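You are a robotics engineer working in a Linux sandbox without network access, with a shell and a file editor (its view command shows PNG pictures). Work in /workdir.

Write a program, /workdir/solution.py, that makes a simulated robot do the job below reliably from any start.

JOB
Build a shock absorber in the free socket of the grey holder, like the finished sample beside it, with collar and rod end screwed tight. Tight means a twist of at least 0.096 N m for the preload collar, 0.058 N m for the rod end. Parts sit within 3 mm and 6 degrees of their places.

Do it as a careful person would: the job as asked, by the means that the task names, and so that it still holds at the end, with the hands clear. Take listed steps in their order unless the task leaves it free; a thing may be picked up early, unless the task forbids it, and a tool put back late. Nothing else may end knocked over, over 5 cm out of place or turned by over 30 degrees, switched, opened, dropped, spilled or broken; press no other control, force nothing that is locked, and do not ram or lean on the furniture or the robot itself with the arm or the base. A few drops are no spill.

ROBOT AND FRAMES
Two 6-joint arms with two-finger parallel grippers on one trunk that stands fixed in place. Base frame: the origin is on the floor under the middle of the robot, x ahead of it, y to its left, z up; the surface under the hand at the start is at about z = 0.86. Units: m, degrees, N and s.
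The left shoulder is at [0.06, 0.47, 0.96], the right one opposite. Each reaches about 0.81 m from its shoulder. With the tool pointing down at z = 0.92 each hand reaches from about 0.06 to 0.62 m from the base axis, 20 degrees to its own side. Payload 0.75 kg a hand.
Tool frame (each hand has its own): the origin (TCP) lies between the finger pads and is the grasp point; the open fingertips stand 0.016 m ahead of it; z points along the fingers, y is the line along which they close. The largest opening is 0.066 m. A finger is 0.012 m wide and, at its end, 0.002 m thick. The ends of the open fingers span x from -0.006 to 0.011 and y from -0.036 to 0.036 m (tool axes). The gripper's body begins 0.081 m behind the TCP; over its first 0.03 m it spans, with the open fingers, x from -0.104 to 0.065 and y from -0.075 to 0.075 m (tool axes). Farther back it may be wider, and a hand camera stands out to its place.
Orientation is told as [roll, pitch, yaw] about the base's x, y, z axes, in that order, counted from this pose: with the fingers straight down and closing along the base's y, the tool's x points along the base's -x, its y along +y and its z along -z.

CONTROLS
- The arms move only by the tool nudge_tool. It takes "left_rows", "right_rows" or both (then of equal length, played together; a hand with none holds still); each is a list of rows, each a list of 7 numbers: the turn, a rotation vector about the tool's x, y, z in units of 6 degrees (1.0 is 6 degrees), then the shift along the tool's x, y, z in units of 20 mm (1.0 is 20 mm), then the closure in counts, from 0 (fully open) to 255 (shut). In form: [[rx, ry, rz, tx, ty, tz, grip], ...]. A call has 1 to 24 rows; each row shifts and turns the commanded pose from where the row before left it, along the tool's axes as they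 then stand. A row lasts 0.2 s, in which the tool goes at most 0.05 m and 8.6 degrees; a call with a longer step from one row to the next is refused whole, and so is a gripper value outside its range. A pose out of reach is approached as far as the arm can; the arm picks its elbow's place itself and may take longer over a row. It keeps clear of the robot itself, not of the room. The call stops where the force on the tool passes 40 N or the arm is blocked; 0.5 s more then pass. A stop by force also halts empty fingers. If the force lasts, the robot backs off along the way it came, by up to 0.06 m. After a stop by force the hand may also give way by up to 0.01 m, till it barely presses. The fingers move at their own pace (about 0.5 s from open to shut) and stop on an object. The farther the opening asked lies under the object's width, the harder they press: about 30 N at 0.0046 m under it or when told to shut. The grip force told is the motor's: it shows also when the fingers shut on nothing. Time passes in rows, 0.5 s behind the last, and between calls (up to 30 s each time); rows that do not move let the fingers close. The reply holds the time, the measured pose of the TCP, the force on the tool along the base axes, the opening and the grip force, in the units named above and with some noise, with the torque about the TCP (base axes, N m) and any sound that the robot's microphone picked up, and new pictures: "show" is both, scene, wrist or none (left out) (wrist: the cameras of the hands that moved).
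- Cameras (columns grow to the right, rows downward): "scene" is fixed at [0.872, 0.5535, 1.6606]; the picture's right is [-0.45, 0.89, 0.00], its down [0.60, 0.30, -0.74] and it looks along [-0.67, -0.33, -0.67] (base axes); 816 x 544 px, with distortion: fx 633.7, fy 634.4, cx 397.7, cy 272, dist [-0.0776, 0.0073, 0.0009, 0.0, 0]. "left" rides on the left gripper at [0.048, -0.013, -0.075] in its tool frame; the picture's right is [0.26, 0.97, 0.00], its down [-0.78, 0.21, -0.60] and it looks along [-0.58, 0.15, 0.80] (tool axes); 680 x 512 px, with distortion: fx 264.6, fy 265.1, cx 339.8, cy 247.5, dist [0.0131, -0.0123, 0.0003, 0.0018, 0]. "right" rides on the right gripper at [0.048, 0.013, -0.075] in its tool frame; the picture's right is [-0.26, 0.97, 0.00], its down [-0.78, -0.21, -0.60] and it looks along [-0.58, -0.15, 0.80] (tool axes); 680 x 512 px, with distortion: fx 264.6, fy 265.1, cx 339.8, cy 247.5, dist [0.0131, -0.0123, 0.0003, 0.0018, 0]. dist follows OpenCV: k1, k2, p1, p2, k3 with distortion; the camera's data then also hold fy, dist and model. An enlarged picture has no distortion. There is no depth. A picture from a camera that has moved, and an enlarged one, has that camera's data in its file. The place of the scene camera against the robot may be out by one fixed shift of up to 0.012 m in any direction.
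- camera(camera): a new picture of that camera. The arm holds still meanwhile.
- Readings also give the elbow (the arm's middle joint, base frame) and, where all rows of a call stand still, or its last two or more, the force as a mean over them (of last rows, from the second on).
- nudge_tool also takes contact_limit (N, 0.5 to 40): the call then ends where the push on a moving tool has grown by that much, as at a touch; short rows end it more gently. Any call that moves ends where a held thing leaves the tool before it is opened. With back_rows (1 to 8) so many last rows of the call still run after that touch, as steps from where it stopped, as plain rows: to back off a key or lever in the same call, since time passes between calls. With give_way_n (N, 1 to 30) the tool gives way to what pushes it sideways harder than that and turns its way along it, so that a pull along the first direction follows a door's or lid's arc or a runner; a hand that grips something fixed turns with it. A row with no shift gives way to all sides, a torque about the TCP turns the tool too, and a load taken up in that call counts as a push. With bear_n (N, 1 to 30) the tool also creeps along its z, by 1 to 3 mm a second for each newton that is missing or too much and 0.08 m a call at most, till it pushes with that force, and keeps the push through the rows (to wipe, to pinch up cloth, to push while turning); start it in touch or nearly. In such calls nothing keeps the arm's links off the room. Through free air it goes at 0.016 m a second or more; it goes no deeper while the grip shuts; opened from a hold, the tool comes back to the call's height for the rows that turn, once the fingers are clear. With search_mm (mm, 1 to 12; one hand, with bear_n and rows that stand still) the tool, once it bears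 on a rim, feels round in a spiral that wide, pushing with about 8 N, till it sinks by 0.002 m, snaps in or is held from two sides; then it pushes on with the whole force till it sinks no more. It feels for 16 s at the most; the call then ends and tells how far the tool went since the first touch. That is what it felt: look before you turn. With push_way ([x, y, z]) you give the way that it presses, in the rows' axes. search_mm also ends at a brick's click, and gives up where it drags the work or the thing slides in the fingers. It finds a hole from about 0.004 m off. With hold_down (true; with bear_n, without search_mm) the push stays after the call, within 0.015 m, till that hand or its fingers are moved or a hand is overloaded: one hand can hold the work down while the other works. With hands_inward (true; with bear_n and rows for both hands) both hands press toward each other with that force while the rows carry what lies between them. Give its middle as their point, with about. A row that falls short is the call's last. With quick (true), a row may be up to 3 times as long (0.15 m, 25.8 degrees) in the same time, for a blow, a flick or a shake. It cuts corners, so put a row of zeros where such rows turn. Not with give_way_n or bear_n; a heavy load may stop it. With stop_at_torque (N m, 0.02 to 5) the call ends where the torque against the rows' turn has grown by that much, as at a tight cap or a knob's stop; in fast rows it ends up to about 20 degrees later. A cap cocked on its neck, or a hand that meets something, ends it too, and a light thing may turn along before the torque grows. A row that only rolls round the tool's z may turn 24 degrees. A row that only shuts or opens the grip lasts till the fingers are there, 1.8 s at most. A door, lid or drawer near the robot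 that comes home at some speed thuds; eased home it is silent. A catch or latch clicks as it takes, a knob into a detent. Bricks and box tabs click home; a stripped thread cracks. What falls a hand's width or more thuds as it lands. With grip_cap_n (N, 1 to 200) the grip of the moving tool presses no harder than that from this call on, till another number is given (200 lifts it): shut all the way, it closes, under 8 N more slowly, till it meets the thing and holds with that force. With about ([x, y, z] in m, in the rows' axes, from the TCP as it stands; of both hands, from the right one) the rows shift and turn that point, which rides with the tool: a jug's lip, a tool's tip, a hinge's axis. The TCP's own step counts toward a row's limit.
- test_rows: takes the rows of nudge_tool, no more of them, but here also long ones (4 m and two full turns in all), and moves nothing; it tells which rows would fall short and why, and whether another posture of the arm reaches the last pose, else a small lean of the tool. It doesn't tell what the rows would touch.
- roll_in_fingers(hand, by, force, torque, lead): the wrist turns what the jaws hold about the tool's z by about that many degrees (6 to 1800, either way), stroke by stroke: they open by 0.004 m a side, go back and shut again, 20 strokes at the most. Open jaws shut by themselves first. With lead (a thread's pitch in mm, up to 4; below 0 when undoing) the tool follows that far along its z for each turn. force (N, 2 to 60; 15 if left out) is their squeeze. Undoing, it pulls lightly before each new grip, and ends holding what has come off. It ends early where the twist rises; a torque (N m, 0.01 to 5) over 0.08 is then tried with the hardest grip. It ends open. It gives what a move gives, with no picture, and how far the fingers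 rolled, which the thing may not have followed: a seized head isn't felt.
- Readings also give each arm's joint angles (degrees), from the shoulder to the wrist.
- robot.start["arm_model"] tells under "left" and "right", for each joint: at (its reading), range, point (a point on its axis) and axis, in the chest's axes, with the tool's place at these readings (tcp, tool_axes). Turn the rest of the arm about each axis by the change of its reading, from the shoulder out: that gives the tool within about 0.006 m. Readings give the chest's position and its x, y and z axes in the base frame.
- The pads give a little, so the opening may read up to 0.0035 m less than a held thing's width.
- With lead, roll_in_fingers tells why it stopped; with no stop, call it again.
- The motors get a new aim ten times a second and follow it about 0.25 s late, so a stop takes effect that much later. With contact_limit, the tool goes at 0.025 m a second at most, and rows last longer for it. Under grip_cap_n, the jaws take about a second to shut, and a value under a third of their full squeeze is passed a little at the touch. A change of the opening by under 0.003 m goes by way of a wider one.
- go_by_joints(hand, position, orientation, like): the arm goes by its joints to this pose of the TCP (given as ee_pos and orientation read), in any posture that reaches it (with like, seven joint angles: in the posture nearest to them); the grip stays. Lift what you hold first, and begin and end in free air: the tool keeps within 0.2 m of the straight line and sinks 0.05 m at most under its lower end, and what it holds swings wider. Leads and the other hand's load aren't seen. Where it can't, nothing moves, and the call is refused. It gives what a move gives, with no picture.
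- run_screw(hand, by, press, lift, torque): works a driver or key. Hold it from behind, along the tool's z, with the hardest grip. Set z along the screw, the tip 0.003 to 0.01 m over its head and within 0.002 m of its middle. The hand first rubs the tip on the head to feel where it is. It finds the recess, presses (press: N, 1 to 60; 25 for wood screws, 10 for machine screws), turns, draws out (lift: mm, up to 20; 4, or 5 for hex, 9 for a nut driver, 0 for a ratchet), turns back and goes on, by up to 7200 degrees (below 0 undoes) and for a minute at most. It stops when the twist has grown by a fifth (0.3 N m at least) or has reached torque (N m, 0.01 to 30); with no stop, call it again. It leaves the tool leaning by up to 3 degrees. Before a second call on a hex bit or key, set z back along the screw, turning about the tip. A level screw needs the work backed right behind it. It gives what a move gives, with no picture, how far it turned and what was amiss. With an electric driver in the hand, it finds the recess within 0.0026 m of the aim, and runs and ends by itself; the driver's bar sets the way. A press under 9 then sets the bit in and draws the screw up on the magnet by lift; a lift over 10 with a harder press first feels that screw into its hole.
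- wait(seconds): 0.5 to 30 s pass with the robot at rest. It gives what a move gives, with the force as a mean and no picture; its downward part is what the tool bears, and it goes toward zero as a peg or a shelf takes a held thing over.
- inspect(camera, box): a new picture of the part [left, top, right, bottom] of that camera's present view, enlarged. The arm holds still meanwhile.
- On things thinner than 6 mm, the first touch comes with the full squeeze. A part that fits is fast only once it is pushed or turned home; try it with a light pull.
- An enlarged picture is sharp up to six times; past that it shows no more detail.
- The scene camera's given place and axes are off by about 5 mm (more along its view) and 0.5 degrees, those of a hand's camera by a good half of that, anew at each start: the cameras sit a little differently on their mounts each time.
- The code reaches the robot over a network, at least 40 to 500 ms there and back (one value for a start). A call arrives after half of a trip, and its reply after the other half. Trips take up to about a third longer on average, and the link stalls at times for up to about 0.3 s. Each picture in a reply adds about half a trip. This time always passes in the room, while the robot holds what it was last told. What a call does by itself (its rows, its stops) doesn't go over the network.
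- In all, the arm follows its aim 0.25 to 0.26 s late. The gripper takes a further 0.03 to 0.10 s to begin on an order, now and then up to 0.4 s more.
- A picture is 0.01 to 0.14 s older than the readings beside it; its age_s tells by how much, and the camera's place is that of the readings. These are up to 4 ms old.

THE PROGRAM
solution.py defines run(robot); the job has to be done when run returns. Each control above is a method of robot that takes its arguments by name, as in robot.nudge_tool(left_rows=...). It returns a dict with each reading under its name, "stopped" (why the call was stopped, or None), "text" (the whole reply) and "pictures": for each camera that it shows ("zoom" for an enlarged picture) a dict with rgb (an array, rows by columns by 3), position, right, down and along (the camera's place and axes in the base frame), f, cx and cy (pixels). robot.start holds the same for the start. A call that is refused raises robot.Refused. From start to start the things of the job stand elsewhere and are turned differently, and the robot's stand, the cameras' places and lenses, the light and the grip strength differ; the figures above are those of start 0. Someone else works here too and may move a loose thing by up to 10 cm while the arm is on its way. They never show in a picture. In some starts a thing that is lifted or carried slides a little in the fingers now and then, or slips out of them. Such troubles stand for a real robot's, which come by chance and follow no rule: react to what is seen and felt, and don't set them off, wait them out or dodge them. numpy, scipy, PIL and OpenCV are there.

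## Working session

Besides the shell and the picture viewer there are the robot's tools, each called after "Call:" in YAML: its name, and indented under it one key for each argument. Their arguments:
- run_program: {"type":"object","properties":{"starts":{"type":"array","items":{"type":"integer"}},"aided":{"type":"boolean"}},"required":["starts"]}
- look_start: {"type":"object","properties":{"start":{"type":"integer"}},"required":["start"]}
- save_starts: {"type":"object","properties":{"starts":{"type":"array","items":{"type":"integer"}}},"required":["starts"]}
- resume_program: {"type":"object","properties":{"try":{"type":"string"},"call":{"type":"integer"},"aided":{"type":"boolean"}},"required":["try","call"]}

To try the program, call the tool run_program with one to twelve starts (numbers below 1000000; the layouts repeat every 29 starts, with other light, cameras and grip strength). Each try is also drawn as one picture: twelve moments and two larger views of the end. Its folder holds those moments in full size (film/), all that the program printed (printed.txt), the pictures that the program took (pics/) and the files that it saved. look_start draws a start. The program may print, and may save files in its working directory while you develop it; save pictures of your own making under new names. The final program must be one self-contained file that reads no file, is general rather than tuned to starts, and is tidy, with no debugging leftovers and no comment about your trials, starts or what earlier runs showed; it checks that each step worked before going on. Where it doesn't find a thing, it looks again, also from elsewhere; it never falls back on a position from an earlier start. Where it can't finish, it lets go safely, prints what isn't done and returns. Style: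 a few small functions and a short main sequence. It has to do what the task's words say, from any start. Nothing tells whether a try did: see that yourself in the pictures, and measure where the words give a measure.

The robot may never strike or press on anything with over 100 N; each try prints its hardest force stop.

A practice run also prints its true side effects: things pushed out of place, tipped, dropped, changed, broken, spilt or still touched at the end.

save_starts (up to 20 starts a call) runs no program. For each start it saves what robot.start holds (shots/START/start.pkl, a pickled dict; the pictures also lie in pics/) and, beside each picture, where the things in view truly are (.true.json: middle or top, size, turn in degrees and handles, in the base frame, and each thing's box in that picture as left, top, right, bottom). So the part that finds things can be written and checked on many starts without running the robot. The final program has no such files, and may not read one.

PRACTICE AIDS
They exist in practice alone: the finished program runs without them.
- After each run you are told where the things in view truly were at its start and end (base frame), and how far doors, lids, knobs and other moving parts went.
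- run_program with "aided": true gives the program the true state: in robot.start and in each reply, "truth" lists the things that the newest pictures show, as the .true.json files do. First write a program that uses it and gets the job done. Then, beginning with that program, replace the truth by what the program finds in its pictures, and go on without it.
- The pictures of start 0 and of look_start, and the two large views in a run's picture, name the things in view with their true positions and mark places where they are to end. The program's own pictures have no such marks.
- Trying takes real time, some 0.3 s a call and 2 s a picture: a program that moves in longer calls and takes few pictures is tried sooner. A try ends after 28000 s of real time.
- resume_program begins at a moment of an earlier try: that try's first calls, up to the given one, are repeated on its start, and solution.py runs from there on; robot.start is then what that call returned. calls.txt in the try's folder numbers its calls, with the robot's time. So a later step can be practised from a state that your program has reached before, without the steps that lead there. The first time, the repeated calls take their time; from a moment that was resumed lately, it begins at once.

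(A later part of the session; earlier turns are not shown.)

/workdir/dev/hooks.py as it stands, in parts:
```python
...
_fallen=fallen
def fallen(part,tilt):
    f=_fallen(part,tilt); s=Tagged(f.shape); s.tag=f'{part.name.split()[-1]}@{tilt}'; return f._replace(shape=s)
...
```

Call:
run_program:
  starts: [174,177,178,180,182,183,184,185]

```text
start 174: the program crashed; ended at 353 s after 418 calls; force stops 0; side effects: none; picture: runs/038_start174/film.png
truly, at the start (base frame, m): shock body middle [0.375, 0.008, 0.925], turned -90.0 degrees; bump stop middle [0.415, 0.032, 0.866], turned -5.0 degrees; shock spring middle [0.309, 0.085, 0.892], turned 94.0 degrees; spring cup middle [0.462, 0.003, 0.867], turned -152.0 degrees; preload collar middle [0.334, -0.187, 0.865], turned -110.0 degrees; rod end middle [0.32, -0.126, 0.873], turned 133.0 degrees; finished shock absorber middle [0.425, -0.152, 0.936], turned -90.0 degrees; oil bottle cap middle [0.518, -0.168, 0.954], turned -65.0 degrees; oil bottle cap middle [0.535, -0.232, 0.954], turned -112.0 degrees; shock oil bottle middle [0.518, -0.168, 0.909], turned -65.0 degrees; shock oil bottle middle [0.535, -0.232, 0.909], turned -112.0 degrees; pinion gear middle [0.497, -0.111, 0.865], turned -40.0 degrees; pinion gear middle [0.513, -0.072, 0.865], turned -90.0 degrees; pinion gear middle [0.536, -0.122, 0.865], turned 10.0 degrees; felt dauber middle [0.502, -0.353, 0.895], turned -90.0 degrees; shock absorber middle [0.518, 0.163, 0.867], turned 0.0 degrees
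truly, at the end (base frame, m): shock body middle [0.375, 0.008, 0.925], turned -98.0 degrees; bump stop middle [0.415, 0.032, 0.866], turned -5.0 degrees; shock spring middle [0.309, 0.085, 0.892], turned 94.0 degrees; spring cup middle [0.462, 0.003, 0.867], turned -152.0 degrees; preload collar middle [0.334, -0.187, 0.865], turned -110.0 degrees; rod end middle [0.32, -0.126, 0.873], turned 133.0 degrees; body clip middle [0.308, 0.454, 0.964], turned -43.0 degrees; body clip middle [0.305, 0.45, 0.947], turned -43.0 degrees; left rear wheel middle [0.295, 0.501, 0.91], turned to -0.0 degrees (shut 0.0, open 360.0); finished shock absorber middle [0.425, -0.152, 0.936], turned -90.0 degrees; car battery middle [0.433, 0.522, 0.902], turned -43.0 degrees; run-in motor switch middle [0.49, 0.318, 0.935], slid to 0.0 (shut 0.0, open 0.008); battery lead middle [0.494, 0.454, 0.918]; oil bottle cap middle [0.518, -0.168, 0.954], turned -65.0 degrees; car lead middle [0.45, 0.602, 0.937]; battery lead middle [0.503, 0.465, 0.916]
truly, parts that move: left rear wheel turns from 0 (shut) to 360 (open) degrees: -0 at the start, -0 to -0 on the way, -0 at the end; run-in motor switch slides from 0 (shut) to 8 (open) mm: 0 at the start, 0 to 0 on the way, 0 at the end; speed dial turns from 0 (shut) to 180 (open) degrees: 0 at the start, 0 to 0 on the way, 0 at the end; right rear wheel turns from 0 (shut) to 360 (open) degrees: -0 at the start, -0 to -0 on the way, -0 at the end; motor spindle turns from 0 (shut) to 360 (open) degrees: 0.1 at the start, 0.1 to 0.1 on the way, 0.1 at the end
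trouble: test drop
trouble: the shock body is not seen in its place
Traceback (most recent call last):
  File "solution.py", line 1337, in run
    def run(robot): _run(Counted(robot)); log('== end real %.0f'%(time.time()-_T0),'cpu %.0f'%time.process_time())
                    ~~~~^^^^^^^^^^^^^^^^
  File "solution.py", line 1232, in run
    mount(bench, part)
    ~~~~~^^^^^^^^^^^^^
  File "solution.py", line 1356, in mount
    _m2(bench,part)
    ~~~^^^^^^^^^^^^
  File "solution.py", line 1335, in mount
    save(bench,'before_'+part.name.split()[-1]); _mount(bench,part)
                                                 ~~~~~~^^^^^^^^^^^^
  File "solution.py", line 1197, in mount
    arm, looks = bring(bench, part), 2
                 ~~~~~^^^^^^^^^^^^^
  File "solution.py", line 1279, in g
    try: r=f(*a,**k)
           ~^^^^^^^^
  File "solution.py", line 1026, in bring
    spot, laid = bench.free_spot(form), fallen(part) if form.tilt else part
                                        ~~~~~~^^^^^^
TypeError: fallen() missing 1 required positional argument: 'tilt'

start 177: the program crashed; ended at 104 s after 86 calls; force stops 0; side effects: none; picture: runs/038_start177/film.png
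truly, at the start (base frame, m): shock body middle [0.375, 0.058, 0.925], turned -90.0 degrees; bump stop middle [0.282, 0.091, 0.866], turned 32.0 degrees; shock spring middle [0.341, -0.283, 0.892], turned 33.0 degrees; spring cup middle [0.313, -0.042, 0.867], turned -136.0 degrees; preload collar middle [0.334, -0.148, 0.865], turned 13.0 degrees; rod end middle [0.343, -0.199, 0.873], turned -94.0 degrees; finished shock absorber middle [0.425, -0.102, 0.936], turned -90.0 degrees; felt dauber middle [0.502, -0.303, 0.895], turned -90.0 degrees; oil bottle cap middle [0.535, -0.182, 0.954], turned -112.0 degrees; tin of tyre dressing middle [0.52, -0.35, 0.864], turned -90.0 degrees; oil bottle cap middle [0.518, -0.118, 0.954], turned -65.0 degrees; pinion gear middle [0.513, -0.022, 0.865], turned -90.0 degrees; shock stand middle [0.53, 0.11, 0.877], turned -90.0 degrees; pinion gear middle [0.497, -0.061, 0.865], turned -40.0 degrees; shock oil bottle middle [0.535, -0.182, 0.909], turned -112.0 degrees; spare wheel middle [0.545, -0.415, 0.873], turned -90.0 degrees
truly, at the end (base frame, m): shock body middle [0.392, 0.11, 0.883], turned -10.0 degrees; bump stop middle [0.282, 0.091, 0.866], turned 32.0 degrees; shock spring middle [0.341, -0.283, 0.892], turned 33.0 degrees; spring cup middle [0.313, -0.042, 0.867], turned -136.0 degrees; preload collar middle [0.334, -0.148, 0.865], turned 13.0 degrees; rod end middle [0.343, -0.199, 0.873], turned -94.0 degrees; body clip middle [0.305, 0.5, 0.947], turned -43.0 degrees; body clip middle [0.362, 0.457, 0.958], turned -43.0 degrees; body clip middle [0.358, 0.455, 0.946], turned -43.0 degrees; left rear wheel middle [0.295, 0.551, 0.91], turned to -0.0 degrees (shut 0.0, open 360.0); right rear wheel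 middle [0.405, 0.45, 0.91], turned to -0.0 degrees (shut 0.0, open 360.0); spur gear middle [0.411, 0.512, 0.925], turned to -0.0 degrees (shut 0.0, open 360.0); motor spindle middle [0.42, 0.436, 0.91], turned to 0.1 degrees (shut 0.0, open 360.0); run-in motor switch middle [0.49, 0.368, 0.935], slid to 0.0 (shut 0.0, open 0.008); finished shock absorber middle [0.425, -0.102, 0.936], turned -90.0 degrees; speed dial middle [0.51, 0.349, 0.938], turned to 0.0 degrees (shut 0.0, open 180.0)
truly, parts that move: left rear wheel turns from 0 (shut) to 360 (open) degrees: -0 at the start, -0 to -0 on the way, -0 at the end; right rear wheel turns from 0 (shut) to 360 (open) degrees: -0 at the start, -0 to -0 on the way, -0 at the end; spur gear turns from 0 (shut) to 360 (open) degrees: -0 at the start, -0 to -0 on the way, -0 at the end; run-in motor switch slides from 0 (shut) to 8 (open) mm: 0 at the start, 0 to 0 on the way, 0 at the end; speed dial turns from 0 (shut) to 180 (open) degrees: 0 at the start, 0 to 0 on the way, 0 at the end; motor spindle turns from 0 (shut) to 360 (open) degrees: 0.1 at the start, 0.1 to 0.1 on the way, 0.1 at the end
trouble: test drop
Traceback (most recent call last):
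  File "solution.py", line 1337, in run
    def run(robot): _run(Counted(robot)); log('== end real %.0f'%(time.time()-_T0),'cpu %.0f'%time.process_time())
                    ~~~~^^^^^^^^^^^^^^^^
  File "solution.py", line 1232, in run
    mount(bench, part)
    ~~~~~^^^^^^^^^^^^^
  File "solution.py", line 1356, in mount
    _m2(bench,part)
    ~~~^^^^^^^^^^^^
  File "solution.py", line 1335, in mount
    save(bench,'before_'+part.name.split()[-1]); _mount(bench,part)
                                                 ~~~~~~^^^^^^^^^^^^
  File "solution.py", line 1197, in mount
    arm, looks = bring(bench, part), 2
                 ~~~~~^^^^^^^^^^^^^
  File "solution.py", line 1279, in g
    try: r=f(*a,**k)
           ~^^^^^^^^
  File "solution.py", line 1026, in bring
    spot, laid = bench.free_spot(form), fallen(part) if form.tilt else part
                                        ~~~~~~^^^^^^
TypeError: fallen() missing 1 required positional argument: 'tilt'

start 178: the program crashed; ended at 105 s after 87 calls; force stops 0; side effects: none; picture: runs/038_start178/film.png
truly, at the start (base frame, m): shock body middle [0.425, 0.108, 0.925], turned -90.0 degrees; bump stop middle [0.362, 0.131, 0.866], turned 22.0 degrees; shock spring middle [0.391, -0.009, 0.892], turned -102.0 degrees; spring cup middle [0.424, -0.233, 0.867], turned -93.0 degrees; preload collar middle [0.433, -0.126, 0.865], turned 115.0 degrees; rod end middle [0.466, -0.248, 0.873], turned -176.0 degrees; finished shock absorber middle [0.475, -0.052, 0.936], turned -90.0 degrees; oil bottle cap middle [0.568, -0.068, 0.954], turned -65.0 degrees; oil bottle cap middle [0.585, -0.132, 0.954], turned -112.0 degrees; shock oil bottle middle [0.568, -0.068, 0.909], turned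 -65.0 degrees; pinion gear middle [0.547, -0.011, 0.865], turned -40.0 degrees; pinion gear middle [0.563, 0.028, 0.865], turned -90.0 degrees; shock oil bottle middle [0.585, -0.132, 0.909], turned -112.0 degrees; shock stand middle [0.58, 0.16, 0.877], turned -90.0 degrees; felt dauber middle [0.552, -0.253, 0.895], turned -90.0 degrees; shock absorber middle [0.568, 0.263, 0.867], turned 0.0 degrees
truly, at the end (base frame, m): shock body middle [0.459, 0.075, 0.87], turned 131.0 degrees; bump stop middle [0.362, 0.131, 0.866], turned 22.0 degrees; shock spring middle [0.391, -0.009, 0.892], turned -102.0 degrees; spring cup middle [0.424, -0.233, 0.867], turned -93.0 degrees; preload collar middle [0.433, -0.126, 0.865], turned 115.0 degrees; rod end middle [0.466, -0.248, 0.873], turned -176.0 degrees; body clip middle [0.358, 0.554, 0.964], turned -43.0 degrees; body clip middle [0.355, 0.55, 0.947], turned -43.0 degrees; left rear wheel middle [0.345, 0.601, 0.91], turned to -0.0 degrees (shut 0.0, open 360.0); right rear wheel middle [0.455, 0.499, 0.91], turned to -0.0 degrees (shut 0.0, open 360.0); motor spindle middle [0.47, 0.486, 0.91], turned to 0.1 degrees (shut 0.0, open 360.0); run-in motor switch middle [0.54, 0.418, 0.935], slid to 0.0 (shut 0.0, open 0.008); speed dial middle [0.56, 0.399, 0.938], turned to 0.0 degrees (shut 0.0, open 180.0); finished shock absorber middle [0.475, -0.052, 0.936], turned -90.0 degrees; run-in motor middle [0.527, 0.436, 0.897], turned -43.0 degrees; car battery middle [0.483, 0.622, 0.902], turned -43.0 degrees
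truly, parts that move: left rear wheel turns from 0 (shut) to 360 (open) degrees: -0 at the start, -0 to -0 on the way, -0 at the end; run-in motor switch slides from 0 (shut) to 8 (open) mm: 0 at the start, 0 to 0 on the way, 0 at the end; speed dial turns from 0 (shut) to 180 (open) degrees: 0 at the start, 0 to 0 on the way, 0 at the end; right rear wheel turns from 0 (shut) to 360 (open) degrees: -0 at the start, -0 to -0 on the way, -0 at the end; motor spindle turns from 0 (shut) to 360 (open) degrees: 0.1 at the start, 0.1 to 0.1 on the way, 0.1 at the end
trouble: test drop
Traceback (most recent call last):
  File "solution.py", line 1337, in run
    def run(robot): _run(Counted(robot)); log('== end real %.0f'%(time.time()-_T0),'cpu %.0f'%time.process_time())
                    ~~~~^^^^^^^^^^^^^^^^
  File "solution.py", line 1232, in run
    mount(bench, part)
    ~~~~~^^^^^^^^^^^^^
  File "solution.py", line 1356, in mount
    _m2(bench,part)
    ~~~^^^^^^^^^^^^
  File "solution.py", line 1335, in mount
    save(bench,'before_'+part.name.split()[-1]); _mount(bench,part)
                                                 ~~~~~~^^^^^^^^^^^^
  File "solution.py", line 1197, in mount
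    arm, looks = bring(bench, part), 2
                 ~~~~~^^^^^^^^^^^^^
  File "solution.py", line 1279, in g
    try: r=f(*a,**k)
           ~^^^^^^^^
  File "solution.py", line 1026, in bring
    spot, laid = bench.free_spot(form), fallen(part) if form.tilt else part
                                        ~~~~~~^^^^^^
TypeError: fallen() missing 1 required positional argument: 'tilt'

start 180: the program crashed; ended at 126 s after 102 calls; force stops 0; side effects: none; picture: runs/038_start180/film.png
truly, at the start (base frame, m): shock body middle [0.375, 0.108, 0.925], turned -90.0 degrees; bump stop middle [0.383, -0.179, 0.866], turned 176.0 degrees; shock spring middle [0.45, 0.116, 0.892], turned -90.0 degrees; spring cup middle [0.25, 0.172, 0.867], turned -119.0 degrees; preload collar middle [0.322, -0.025, 0.865], turned -17.0 degrees; rod end middle [0.376, -0.12, 0.873], turned -174.0 degrees; finished shock absorber middle [0.425, -0.052, 0.936], turned -90.0 degrees; oil bottle cap middle [0.518, -0.068, 0.954], turned -65.0 degrees; oil bottle cap middle [0.535, -0.132, 0.954], turned -112.0 degrees; shock oil bottle middle [0.518, -0.068, 0.909], turned -65.0 degrees; pinion gear middle [0.497, -0.011, 0.865], turned -40.0 degrees; shock oil bottle middle [0.535, -0.132, 0.909], turned -112.0 degrees; pinion gear middle [0.513, 0.028, 0.865], turned -90.0 degrees; pinion gear middle [0.536, -0.022, 0.865], turned 10.0 degrees; shock stand middle [0.53, 0.16, 0.877], turned -90.0 degrees; shock absorber middle [0.518, 0.263, 0.867], turned 0.0 degrees
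truly, at the end (base frame, m): shock body middle [0.368, 0.121, 0.928], turned -99.0 degrees; bump stop middle [0.383, -0.179, 0.866], turned 176.0 degrees; shock spring middle [0.45, 0.116, 0.892], turned -90.0 degrees; spring cup middle [0.25, 0.172, 0.867], turned -119.0 degrees; preload collar middle [0.322, -0.025, 0.865], turned -17.0 degrees; rod end middle [0.376, -0.12, 0.873], turned -174.0 degrees; body clip middle [0.308, 0.554, 0.964], turned -43.0 degrees; body clip middle [0.362, 0.507, 0.958], turned -43.0 degrees; body clip middle [0.358, 0.505, 0.946], turned -43.0 degrees; body clip middle [0.305, 0.55, 0.947], turned -43.0 degrees; right rear wheel middle [0.405, 0.5, 0.91], turned to -0.0 degrees (shut 0.0, open 360.0); left rear wheel middle [0.295, 0.601, 0.91], turned to -0.0 degrees (shut 0.0, open 360.0); spur gear middle [0.411, 0.562, 0.925], turned to -0.0 degrees (shut 0.0, open 360.0); run-in motor switch middle [0.49, 0.418, 0.935], slid to 0.0 (shut 0.0, open 0.008); speed dial middle [0.51, 0.399, 0.938], turned to 0.0 degrees (shut 0.0, open 180.0); run-in motor middle [0.477, 0.436, 0.897], turned -43.0 degrees
truly, parts that move: right rear wheel turns from 0 (shut) to 360 (open) degrees: -0 at the start, -0 to -0 on the way, -0 at the end; left rear wheel turns from 0 (shut) to 360 (open) degrees: -0 at the start, -0 to -0 on the way, -0 at the end; spur gear turns from 0 (shut) to 360 (open) degrees: -0 at the start, -0 to -0 on the way, -0 at the end; motor spindle turns from 0 (shut) to 360 (open) degrees: 0.1 at the start, 0.1 to 0.1 on the way, 0.1 at the end; run-in motor switch slides from 0 (shut) to 8 (open) mm: 0 at the start, 0 to 0 on the way, 0 at the end; speed dial turns from 0 (shut) to 180 (open) degrees: 0 at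 the start, 0 to 0 on the way, 0 at the end
trouble: test drop
Traceback (most recent call last):
  File "solution.py", line 1337, in run
    def run(robot): _run(Counted(robot)); log('== end real %.0f'%(time.time()-_T0),'cpu %.0f'%time.process_time())
                    ~~~~^^^^^^^^^^^^^^^^
  File "solution.py", line 1232, in run
    mount(bench, part)
    ~~~~~^^^^^^^^^^^^^
  File "solution.py", line 1356, in mount
    _m2(bench,part)
    ~~~^^^^^^^^^^^^
  File "solution.py", line 1335, in mount
    save(bench,'before_'+part.name.split()[-1]); _mount(bench,part)
                                                 ~~~~~~^^^^^^^^^^^^
  File "solution.py", line 1197, in mount
    arm, looks = bring(bench, part), 2
                 ~~~~~^^^^^^^^^^^^^
  File "solution.py", line 1279, in g
    try: r=f(*a,**k)
           ~^^^^^^^^
  File "solution.py", line 1026, in bring
    spot, laid = bench.free_spot(form), fallen(part) if form.tilt else part
                                        ~~~~~~^^^^^^
TypeError: fallen() missing 1 required positional argument: 'tilt'

start 182: the program crashed; ended at 163 s after 143 calls; force stops 0; side effects: none; picture: runs/038_start182/film.png
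truly, at the start (base frame, m): shock body middle [0.375, 0.108, 0.925], turned -90.0 degrees; bump stop middle [0.328, -0.062, 0.866], turned 51.0 degrees; shock spring middle [0.365, 0.178, 0.892], turned 76.0 degrees; spring cup middle [0.451, 0.13, 0.867], turned 34.0 degrees; preload collar middle [0.261, -0.003, 0.865], turned 89.0 degrees; rod end middle [0.364, -0.156, 0.873], turned -132.0 degrees; finished shock absorber middle [0.425, -0.052, 0.936], turned -90.0 degrees; oil bottle cap middle [0.518, -0.068, 0.954], turned -65.0 degrees; oil bottle cap middle [0.535, -0.132, 0.954], turned -112.0 degrees; shock oil bottle middle [0.518, -0.068, 0.909], turned -65.0 degrees; pinion gear middle [0.497, -0.011, 0.865], turned -40.0 degrees; shock oil bottle middle [0.535, -0.132, 0.909], turned -112.0 degrees; pinion gear middle [0.513, 0.028, 0.865], turned -90.0 degrees; pinion gear middle [0.536, -0.022, 0.865], turned 10.0 degrees; felt dauber middle [0.502, -0.253, 0.895], turned -90.0 degrees; speed dial middle [0.51, 0.399, 0.938], turned to 0.0 degrees (shut 0.0, open 180.0)
truly, at the end (base frame, m): shock body middle [0.381, 0.094, 0.929], turned -77.0 degrees; bump stop middle [0.328, -0.062, 0.866], turned 51.0 degrees; shock spring middle [0.365, 0.178, 0.892], turned 76.0 degrees; spring cup middle [0.451, 0.13, 0.867], turned 34.0 degrees; preload collar middle [0.261, -0.003, 0.865], turned 89.0 degrees; rod end middle [0.364, -0.156, 0.873], turned -132.0 degrees; finished shock absorber middle [0.425, -0.052, 0.936], turned -90.0 degrees; felt dauber middle [0.502, -0.253, 0.895], turned -90.0 degrees; spare wheel middle [0.545, -0.365, 0.873], turned -90.0 degrees; tin of tyre dressing middle [0.52, -0.3, 0.864], turned -90.0 degrees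; body clip middle [0.363, 0.507, 0.958], turned -43.0 degrees; spare wheel middle [0.576, -0.453, 0.873], turned -50.0 degrees; body clip middle [0.358, 0.505, 0.946], turned -43.0 degrees; shock stand middle [0.53, 0.16, 0.877], turned -90.0 degrees; shock absorber middle [0.518, 0.263, 0.867], turned 0.0 degrees; run-in motor switch middle [0.49, 0.418, 0.935], slid to 0.0 (shut 0.0, open 0.008)
truly, parts that move: speed dial turns from 0 (shut) to 180 (open) degrees: 0 at the start, 0 to 0 on the way, 0 at the end; right rear wheel turns from 0 (shut) to 360 (open) degrees: -0 at the start, -0 to -0 on the way, -0 at the end; motor spindle turns from 0 (shut) to 360 (open) degrees: 0.1 at the start, 0.1 to 0.1 on the way, 0.1 at the end; left rear wheel turns from 0 (shut) to 360 (open) degrees: -0 at the start, -0 to -0 on the way, -0 at the end; run-in motor switch slides from 0 (shut) to 8 (open) mm: 0 at the start, 0 to 0 on the way, 0 at the end
trouble: test drop
trouble: the shock body is not where it was seen
Traceback (most recent call last):
  File "solution.py", line 1337, in run
    def run(robot): _run(Counted(robot)); log('== end real %.0f'%(time.time()-_T0),'cpu %.0f'%time.process_time())
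                    ~~~~^^^^^^^^^^^^^^^^
  File "solution.py", line 1232, in run
    mount(bench, part)
    ~~~~~^^^^^^^^^^^^^
  File "solution.py", line 1356, in mount
    _m2(bench,part)
    ~~~^^^^^^^^^^^^
  File "solution.py", line 1335, in mount
    save(bench,'before_'+part.name.split()[-1]); _mount(bench,part)
                                                 ~~~~~~^^^^^^^^^^^^
  File "solution.py", line 1197, in mount
    arm, looks = bring(bench, part), 2
                 ~~~~~^^^^^^^^^^^^^
  File "solution.py", line 1279, in g
    try: r=f(*a,**k)
           ~^^^^^^^^
  File "solution.py", line 1026, in bring
    spot, laid = bench.free_spot(form), fallen(part) if form.tilt else part
                                        ~~~~~~^^^^^^
TypeError: fallen() missing 1 required positional argument: 'tilt'

start 183: the program crashed; ended at 131 s after 83 calls; force stops 0; side effects: none; picture: runs/038_start183/film.png
truly, at the start (base frame, m): shock body middle [0.375, 0.058, 0.925], turned -90.0 degrees; bump stop middle [0.349, -0.055, 0.866], turned -53.0 degrees; shock spring middle [0.453, 0.073, 0.892], turned 53.0 degrees; spring cup middle [0.403, 0.146, 0.867], turned 174.0 degrees; preload collar middle [0.308, -0.008, 0.865], turned -47.0 degrees; rod end middle [0.399, -0.165, 0.873], turned 160.0 degrees; finished shock absorber middle [0.425, -0.102, 0.936], turned -90.0 degrees; oil bottle cap middle [0.518, -0.118, 0.954], turned -65.0 degrees; oil bottle cap middle [0.535, -0.182, 0.954], turned -112.0 degrees; shock oil bottle middle [0.518, -0.118, 0.909], turned -65.0 degrees; pinion gear middle [0.497, -0.061, 0.865], turned -40.0 degrees; shock oil bottle middle [0.535, -0.182, 0.909], turned -112.0 degrees; shock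 stand middle [0.53, 0.11, 0.877], turned -90.0 degrees; shock absorber middle [0.518, 0.213, 0.867], turned 0.0 degrees; pinion gear middle [0.513, -0.022, 0.865], turned -90.0 degrees; pinion gear middle [0.536, -0.072, 0.865], turned 10.0 degrees
truly, at the end (base frame, m): shock body middle [0.343, 0.108, 0.883], turned 121.0 degrees; bump stop middle [0.349, -0.055, 0.866], turned -53.0 degrees; shock spring middle [0.453, 0.073, 0.892], turned 53.0 degrees; spring cup middle [0.403, 0.146, 0.867], turned 174.0 degrees; preload collar middle [0.308, -0.008, 0.865], turned -47.0 degrees; rod end middle [0.399, -0.165, 0.873], turned 160.0 degrees; body clip middle [0.308, 0.504, 0.964], turned -43.0 degrees; body clip middle [0.305, 0.5, 0.947], turned -43.0 degrees; body clip middle [0.362, 0.457, 0.958], turned -43.0 degrees; body clip middle [0.358, 0.455, 0.946], turned -43.0 degrees; left rear wheel middle [0.295, 0.551, 0.91], turned to -0.0 degrees (shut 0.0, open 360.0); right rear wheel middle [0.405, 0.45, 0.91], turned to -0.0 degrees (shut 0.0, open 360.0); spur gear middle [0.411, 0.512, 0.925], turned to -0.0 degrees (shut 0.0, open 360.0); motor spindle middle [0.42, 0.436, 0.91], turned to 0.1 degrees (shut 0.0, open 360.0); run-in motor switch middle [0.49, 0.368, 0.935], slid to 0.0 (shut 0.0, open 0.008); finished shock absorber middle [0.425, -0.102, 0.936], turned -90.0 degrees
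truly, parts that move: left rear wheel turns from 0 (shut) to 360 (open) degrees: -0 at the start, -0 to -0 on the way, -0 at the end; right rear wheel turns from 0 (shut) to 360 (open) degrees: -0 at the start, -0 to -0 on the way, -0 at the end; spur gear turns from 0 (shut) to 360 (open) degrees: -0 at the start, -0 to -0 on the way, -0 at the end; run-in motor switch slides from 0 (shut) to 8 (open) mm: 0 at the start, 0 to 0 on the way, 0 at the end; speed dial turns from 0 (shut) to 180 (open) degrees: 0 at the start, 0 to 0 on the way, 0 at the end; motor spindle turns from 0 (shut) to 360 (open) degrees: 0.1 at the start, 0.1 to 0.1 on the way, 0.1 at the end
trouble: test drop
Traceback (most recent call last):
  File "solution.py", line 1337, in run
    def run(robot): _run(Counted(robot)); log('== end real %.0f'%(time.time()-_T0),'cpu %.0f'%time.process_time())
                    ~~~~^^^^^^^^^^^^^^^^
  File "solution.py", line 1232, in run
    mount(bench, part)
    ~~~~~^^^^^^^^^^^^^
  File "solution.py", line 1356, in mount
    _m2(bench,part)
    ~~~^^^^^^^^^^^^
  File "solution.py", line 1335, in mount
    save(bench,'before_'+part.name.split()[-1]); _mount(bench,part)
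                                                 ~~~~~~^^^^^^^^^^^^
  File "solution.py", line 1197, in mount
    arm, looks = bring(bench, part), 2
                 ~~~~~^^^^^^^^^^^^^
  File "solution.py", line 1279, in g
    try: r=f(*a,**k)
           ~^^^^^^^^
  File "solution.py", line 1026, in bring
    spot, laid = bench.free_spot(form), fallen(part) if form.tilt else part
                                        ~~~~~~^^^^^^
TypeError: fallen() missing 1 required positional argument: 'tilt'

start 184: the program crashed; ended at 262 s after 378 calls; force stops 0; side effects: none; picture: runs/038_start184/film.png
truly, at the start (base frame, m): shock body middle [0.425, 0.008, 0.925], turned -90.0 degrees; bump stop middle [0.398, -0.043, 0.866], turned 148.0 degrees; shock spring middle [0.484, -0.325, 0.892], turned -117.0 degrees; spring cup middle [0.366, 0.104, 0.867], turned 155.0 degrees; preload collar middle [0.382, -0.106, 0.865], turned 26.0 degrees; rod end middle [0.474, -0.252, 0.873], turned 45.0 degrees; finished shock absorber middle [0.475, -0.152, 0.936], turned -90.0 degrees; oil bottle cap middle [0.585, -0.232, 0.954], turned -112.0 degrees; felt dauber middle [0.552, -0.353, 0.895], turned -90.0 degrees; oil bottle cap middle [0.568, -0.168, 0.954], turned -65.0 degrees; shock oil bottle middle [0.585, -0.232, 0.909], turned -112.0 degrees; tin of tyre dressing middle [0.57, -0.4, 0.864], turned -90.0 degrees; shock oil bottle middle [0.568, -0.168, 0.909], turned -65.0 degrees; block of solder cups middle [0.618, -0.292, 0.872], turned -76.0 degrees; spare wheel middle [0.595, -0.465, 0.873], turned -90.0 degrees; pinion gear middle [0.547, -0.111, 0.865], turned -40.0 degrees
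truly, at the end (base frame, m): shock body middle [0.426, 0.007, 0.925], turned -47.0 degrees; bump stop middle [0.398, -0.043, 0.866], turned 148.0 degrees; shock spring middle [0.484, -0.325, 0.892], turned -117.0 degrees; spring cup middle [0.366, 0.104, 0.867], turned 155.0 degrees; preload collar middle [0.382, -0.106, 0.865], turned 26.0 degrees; rod end middle [0.474, -0.252, 0.873], turned 45.0 degrees; body clip middle [0.355, 0.45, 0.947], turned -43.0 degrees; left rear wheel middle [0.345, 0.501, 0.91], turned to -0.0 degrees (shut 0.0, open 360.0); finished shock absorber middle [0.475, -0.152, 0.936], turned -90.0 degrees; right rear wheel middle [0.455, 0.399, 0.91], turned to -0.0 degrees (shut 0.0, open 360.0); oil bottle cap middle [0.568, -0.168, 0.954], turned -65.0 degrees; car battery middle [0.483, 0.522, 0.902], turned -43.0 degrees; pinion gear middle [0.547, -0.111, 0.865], turned -40.0 degrees; shock oil bottle middle [0.568, -0.168, 0.909], turned -65.0 degrees; run-in motor switch middle [0.54, 0.318, 0.935], slid to 0.0 (shut 0.0, open 0.008); battery lead middle [0.544, 0.454, 0.918]
truly, parts that move: left rear wheel turns from 0 (shut) to 360 (open) degrees: -0 at the start, -0 to -0 on the way, -0 at the end; right rear wheel turns from 0 (shut) to 360 (open) degrees: -0 at the start, -0 to -0 on the way, -0 at the end; run-in motor switch slides from 0 (shut) to 8 (open) mm: 0 at the start, 0 to 0 on the way, 0 at the end; motor spindle turns from 0 (shut) to 360 (open) degrees: 0.1 at the start, 0.1 to 0.1 on the way, 0.1 at the end; speed dial turns from 0 (shut) to 180 (open) degrees: 0 at the start, 0 to 0 on the way, 0 at the end; spur gear turns from 0 (shut) to 360 (open) degrees: -0 at the start, -0 to -0 on the way, -0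 at the end
trouble: test drop
trouble: the shock body is not where it was seen
trouble: the shock body is not where it was seen
Traceback (most recent call last):
  File "solution.py", line 1337, in run
    def run(robot): _run(Counted(robot)); log('== end real %.0f'%(time.time()-_T0),'cpu %.0f'%time.process_time())
                    ~~~~^^^^^^^^^^^^^^^^
  File "solution.py", line 1232, in run
    mount(bench, part)
    ~~~~~^^^^^^^^^^^^^
  File "solution.py", line 1356, in mount
    _m2(bench,part)
    ~~~^^^^^^^^^^^^
  File "solution.py", line 1335, in mount
    save(bench,'before_'+part.name.split()[-1]); _mount(bench,part)
                                                 ~~~~~~^^^^^^^^^^^^
  File "solution.py", line 1197, in mount
    arm, looks = bring(bench, part), 2
                 ~~~~~^^^^^^^^^^^^^
  File "solution.py", line 1279, in g
    try: r=f(*a,**k)
           ~^^^^^^^^
  File "solution.py", line 1026, in bring
    spot, laid = bench.free_spot(form), fallen(part) if form.tilt else part
                                        ~~~~~~^^^^^^
TypeError: fallen() missing 1 required positional argument: 'tilt'

start 185: the program crashed; ended at 128 s after 88 calls; force stops 0; side effects: none; picture: runs/038_start185/film.png
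truly, at the start (base frame, m): shock body middle [0.425, 0.058, 0.925], turned -90.0 degrees; bump stop middle [0.388, 0.005, 0.866], turned 59.0 degrees; shock spring middle [0.405, -0.062, 0.892], turned -91.0 degrees; spring cup middle [0.488, 0.093, 0.867], turned -112.0 degrees; preload collar middle [0.304, -0.134, 0.865], turned -9.0 degrees; rod end middle [0.364, -0.031, 0.873], turned 175.0 degrees; finished shock absorber middle [0.475, -0.102, 0.936], turned -90.0 degrees; oil bottle cap middle [0.568, -0.118, 0.954], turned -65.0 degrees; oil bottle cap middle [0.585, -0.182, 0.954], turned -112.0 degrees; shock oil bottle middle [0.568, -0.118, 0.909], turned -65.0 degrees; shock oil bottle middle [0.585, -0.182, 0.909], turned -112.0 degrees; felt dauber middle [0.552, -0.303, 0.895], turned -90.0 degrees; pinion gear middle [0.547, -0.061, 0.865], turned -40.0 degrees; pinion gear middle [0.563, -0.022, 0.865], turned -90.0 degrees; pinion gear middle [0.586, -0.072, 0.865], turned 10.0 degrees; shock stand middle [0.58, 0.11, 0.877], turned -90.0 degrees
truly, at the end (base frame, m): shock body middle [0.353, 0.076, 0.87], turned -66.0 degrees; bump stop middle [0.388, 0.005, 0.866], turned 59.0 degrees; shock spring middle [0.405, -0.062, 0.892], turned -91.0 degrees; spring cup middle [0.488, 0.093, 0.867], turned -112.0 degrees; preload collar middle [0.304, -0.134, 0.865], turned -9.0 degrees; rod end middle [0.364, -0.031, 0.873], turned 175.0 degrees; body clip middle [0.358, 0.504, 0.964], turned -43.0 degrees; body clip middle [0.355, 0.5, 0.947], turned -43.0 degrees; left rear wheel middle [0.345, 0.551, 0.91], turned to -0.0 degrees (shut 0.0, open 360.0); right rear wheel middle [0.455, 0.45, 0.91], turned to -0.0 degrees (shut 0.0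, open 360.0); motor spindle middle [0.47, 0.436, 0.91], turned to 0.1 degrees (shut 0.0, open 360.0); finished shock absorber middle [0.475, -0.102, 0.936], turned -90.0 degrees; run-in motor switch middle [0.54, 0.368, 0.935], slid to 0.0 (shut 0.0, open 0.008); car battery middle [0.483, 0.572, 0.902], turned -43.0 degrees; run-in motor middle [0.527, 0.386, 0.897], turned -43.0 degrees; speed dial middle [0.56, 0.349, 0.938], turned to 0.0 degrees (shut 0.0, open 180.0)
truly, parts that move: left rear wheel turns from 0 (shut) to 360 (open) degrees: -0 at the start, -0 to -0 on the way, -0 at the end; right rear wheel turns from 0 (shut) to 360 (open) degrees: -0 at the start, -0 to -0 on the way, -0 at the end; motor spindle turns from 0 (shut) to 360 (open) degrees: 0.1 at the start, 0.1 to 0.1 on the way, 0.1 at the end; run-in motor switch slides from 0 (shut) to 8 (open) mm: 0 at the start, 0 to 0 on the way, 0 at the end; speed dial turns from 0 (shut) to 180 (open) degrees: 0 at the start, 0 to 0 on the way, 0 at the end
trouble: test drop
Traceback (most recent call last):
  File "solution.py", line 1337, in run
    def run(robot): _run(Counted(robot)); log('== end real %.0f'%(time.time()-_T0),'cpu %.0f'%time.process_time())
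                    ~~~~^^^^^^^^^^^^^^^^
  File "solution.py", line 1232, in run
    mount(bench, part)
    ~~~~~^^^^^^^^^^^^^
  File "solution.py", line 1356, in mount
    _m2(bench,part)
    ~~~^^^^^^^^^^^^
  File "solution.py", line 1335, in mount
    save(bench,'before_'+part.name.split()[-1]); _mount(bench,part)
                                                 ~~~~~~^^^^^^^^^^^^
  File "solution.py", line 1197, in mount
    arm, looks = bring(bench, part), 2
                 ~~~~~^^^^^^^^^^^^^
  File "solution.py", line 1279, in g
    try: r=f(*a,**k)
           ~^^^^^^^^
  File "solution.py", line 1026, in bring
    spot, laid = bench.free_spot(form), fallen(part) if form.tilt else part
                                        ~~~~~~^^^^^^
TypeError: fallen() missing 1 required positional argument: 'tilt'
```

```bash
cd /workdir; sed -i 's/^def fallen(part,tilt):/def fallen(part,tilt=91):/' dev/hooks.py; for k in 174 184 180 182; do echo == $k; sed -n '/DROPPED/,$p' runs/038_start$k/log.txt | awk '/likely_places shock body/{if(!(n++%8))print substr($0,1,90)} / BODY /{print substr($0,1,110)} /TROUBLE|plan_way/{print substr($0,1,110)} / body@/{if($4>0.5)print substr($0,1,110)}' | head -11; done; grep -m1 -A3 "likely_places shock body" runs/038_start174/log.txt | cut -c1-120
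```

```text
== 174
!! TROUBLE in pick : test drop
likely_places shock body [[-59, 83], [34, -285], [-149, 120], [-104, 45]]
  fit052 spot BODY 0.12 off [ 0.3 -6.9 -0.2  0.  -0.  -2.8] at [  31.  -290.7   -0.2]
  fit053 spot BODY 0.32 off [17.3 24.  -0.6 -0.1 -0.2 -0.7] at [-131.3  144.3   -0.6]
  fit054 spot BODY 0.16 off [17.3  7.  -0.3  0.1 -0.  -1.5] at [-89.7  57.8  -0.3]
likely_places shock body [[-60, 95], [-150, 180], [-103, 130], [-126, -45]]
  fit077 spot BODY 0.29 off [ 13.2 -11.8   0.5   0.1   0.   -5.4] at [-133.5  173.9    0.5]
  fit078 spot BODY 0.19 off [14.4 -4.6 -0.3  0.1 -0.   0.1] at [-92.6 119.1  -0.3]
  fit079 spot BODY 0.17 off [-7.8 16.5 -0.3 -0.   0.  -7.7] at [-134.   -28.2   -0.3]
likely_places shock body [[-53, 75], [55, -317], [-70, 2], [-120, 77]]
  fit102 spot BODY 0.16 off [ 7.4  1.   1.5 -0.2  0.3 -0.1] at [  61.7 -314.     1.5]
== 184
!! TROUBLE in pick : test drop
likely_places shock body [[-59, 83], [-111, 45], [25, -284], [-114, 67]]
  fit052 spot BODY 0.17 off [ 4.  16.2  0.1  0.   0.  -2.6] at [-99.9  56.6   0.1]
  fit053 spot BODY 0.25 off [-28.5   9.2  -0.3  -0.1  -0.    2.9] at [   0.9 -265.6   -0.3]
  fit054 spot BODY 0.18 off [16.7 -3.8  0.5 -0.1 -0.  -1. ] at [-101.6   55.4    0.5]
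likely_places shock body [[-61, 93], [-114, 130], [-17, -54], [-50, -162]]
  fit077 spot BODY 0.15 off [  5.3 -10.8   1.5   0.1   0.1   0.9] at [-105.1  121.4    1.5]
  fit078 spot BODY 0.45 off [ 27.1 -41.3   1.4   0.   -0.    5.7] at [ -23.2 -203.2    1.4]
plan_way --- shock body tilt 0 right lean 30 take -10 put -15 margin 16 score 28 [array([ -23.2, -203.2,    5.
  fit100 find BODY 0.19 off [ 6.1  5.3  1.7 -0.1  0.  -6.3] at [ -16.  -199.6    1.7]
  fit101 find BODY 0.35 off [ -9.  -17.3   5.8  -0.1   0.3  -3.6] at [ -23.8 -222.7    5.8]
== 180
!! TROUBLE in pick : test drop
likely_places shock body [[-60, 95], [32, -300], [-95, 27], [-33, 47]]
  fit059 spot BODY 0.15 off [28.9 -7.9  0.6 -0.   0.  -0.6] at [  56.5 -317.5    0.6]
  fit060 spot BODY 0.12 off [ 1.9  8.3  0.6 -0.   0.  -1.8] at [-95.   35.8   0.6]
  fit061 spot BODY 0.47 off [15.7 28.4  1.4 -0.1  0.2  1.4] at [-8.4 68.6  1.4]
  fit075 spot body@99 0.53 off [34.8 -1.8  2.   0.6 -2.  -0.3] at [ 37.9 110.7   2. ]
plan_way --- shock body tilt 99 left lean -39 take 45 put 30 margin -26 score -132 [array([ 37.9, 110.7,  44.7
== 182
!! TROUBLE in pick : test drop
likely_places shock body [[-50, 74], [32, -301], [-97, 27], [-102, 102]]
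  fit051 spot BODY 0.18 off [-1.3 -7.8  0.2  0.2  0.   3.6] at [  28.4 -307.8    0.2]
  fit052 spot BODY 0.15 off [ 3.9 15.9  0.2 -0.  -0.  -4.6] at [-88.2  40.5   0.2]
  fit053 spot BODY 0.36 off [21.6 28.3  0.2 -0.1 -0.  -2.5] at [-80.6 130.1   0.2]
  fit067 spot body@99 0.55 off [32.3 -0.1  2.3 -1.3 -1.6  1.1] at [-49.5 176.4   2.3]
  fit070 spot body@107 0.51 off [29.2 -2.6 -2.4 -2.  -0.5  1.1] at [-56.6 164.8  -2.4]
plan_way --- shock body tilt 99 left lean -39 take 58 put -90 margin 8 score 7 [array([-49.5, 176.4,  58.1])]
!! TROUBLE in find : the shock body is not where it was seen
likely_places shock body [[-50, 72], [33, -301], [-100, 27], [-102, 102]]
  fit077 spot BODY 0.17 off [-0.7 -8.4 -0.2  0.1 -0.   2.7] at [  28.9 -308.4   -0.2]
likely_places shock body [[-59, 83], [34, -285], [-104, 45], [-149, 120]]
  fit042 spot BODY 0.75 off [ 9.2  6.1 -2.1  0.1 -0.2  3.3] at [-49.3  88.7  -2.1]
likely_places preload collar [[-88, -107], [107, -155], [-66, 85]]
  fit043 spot COLLAR 0.59 off [-1.3 -0.  -1.3  0.   0.  -1.2] at [ -89.8 -107.5   -1.3]
```

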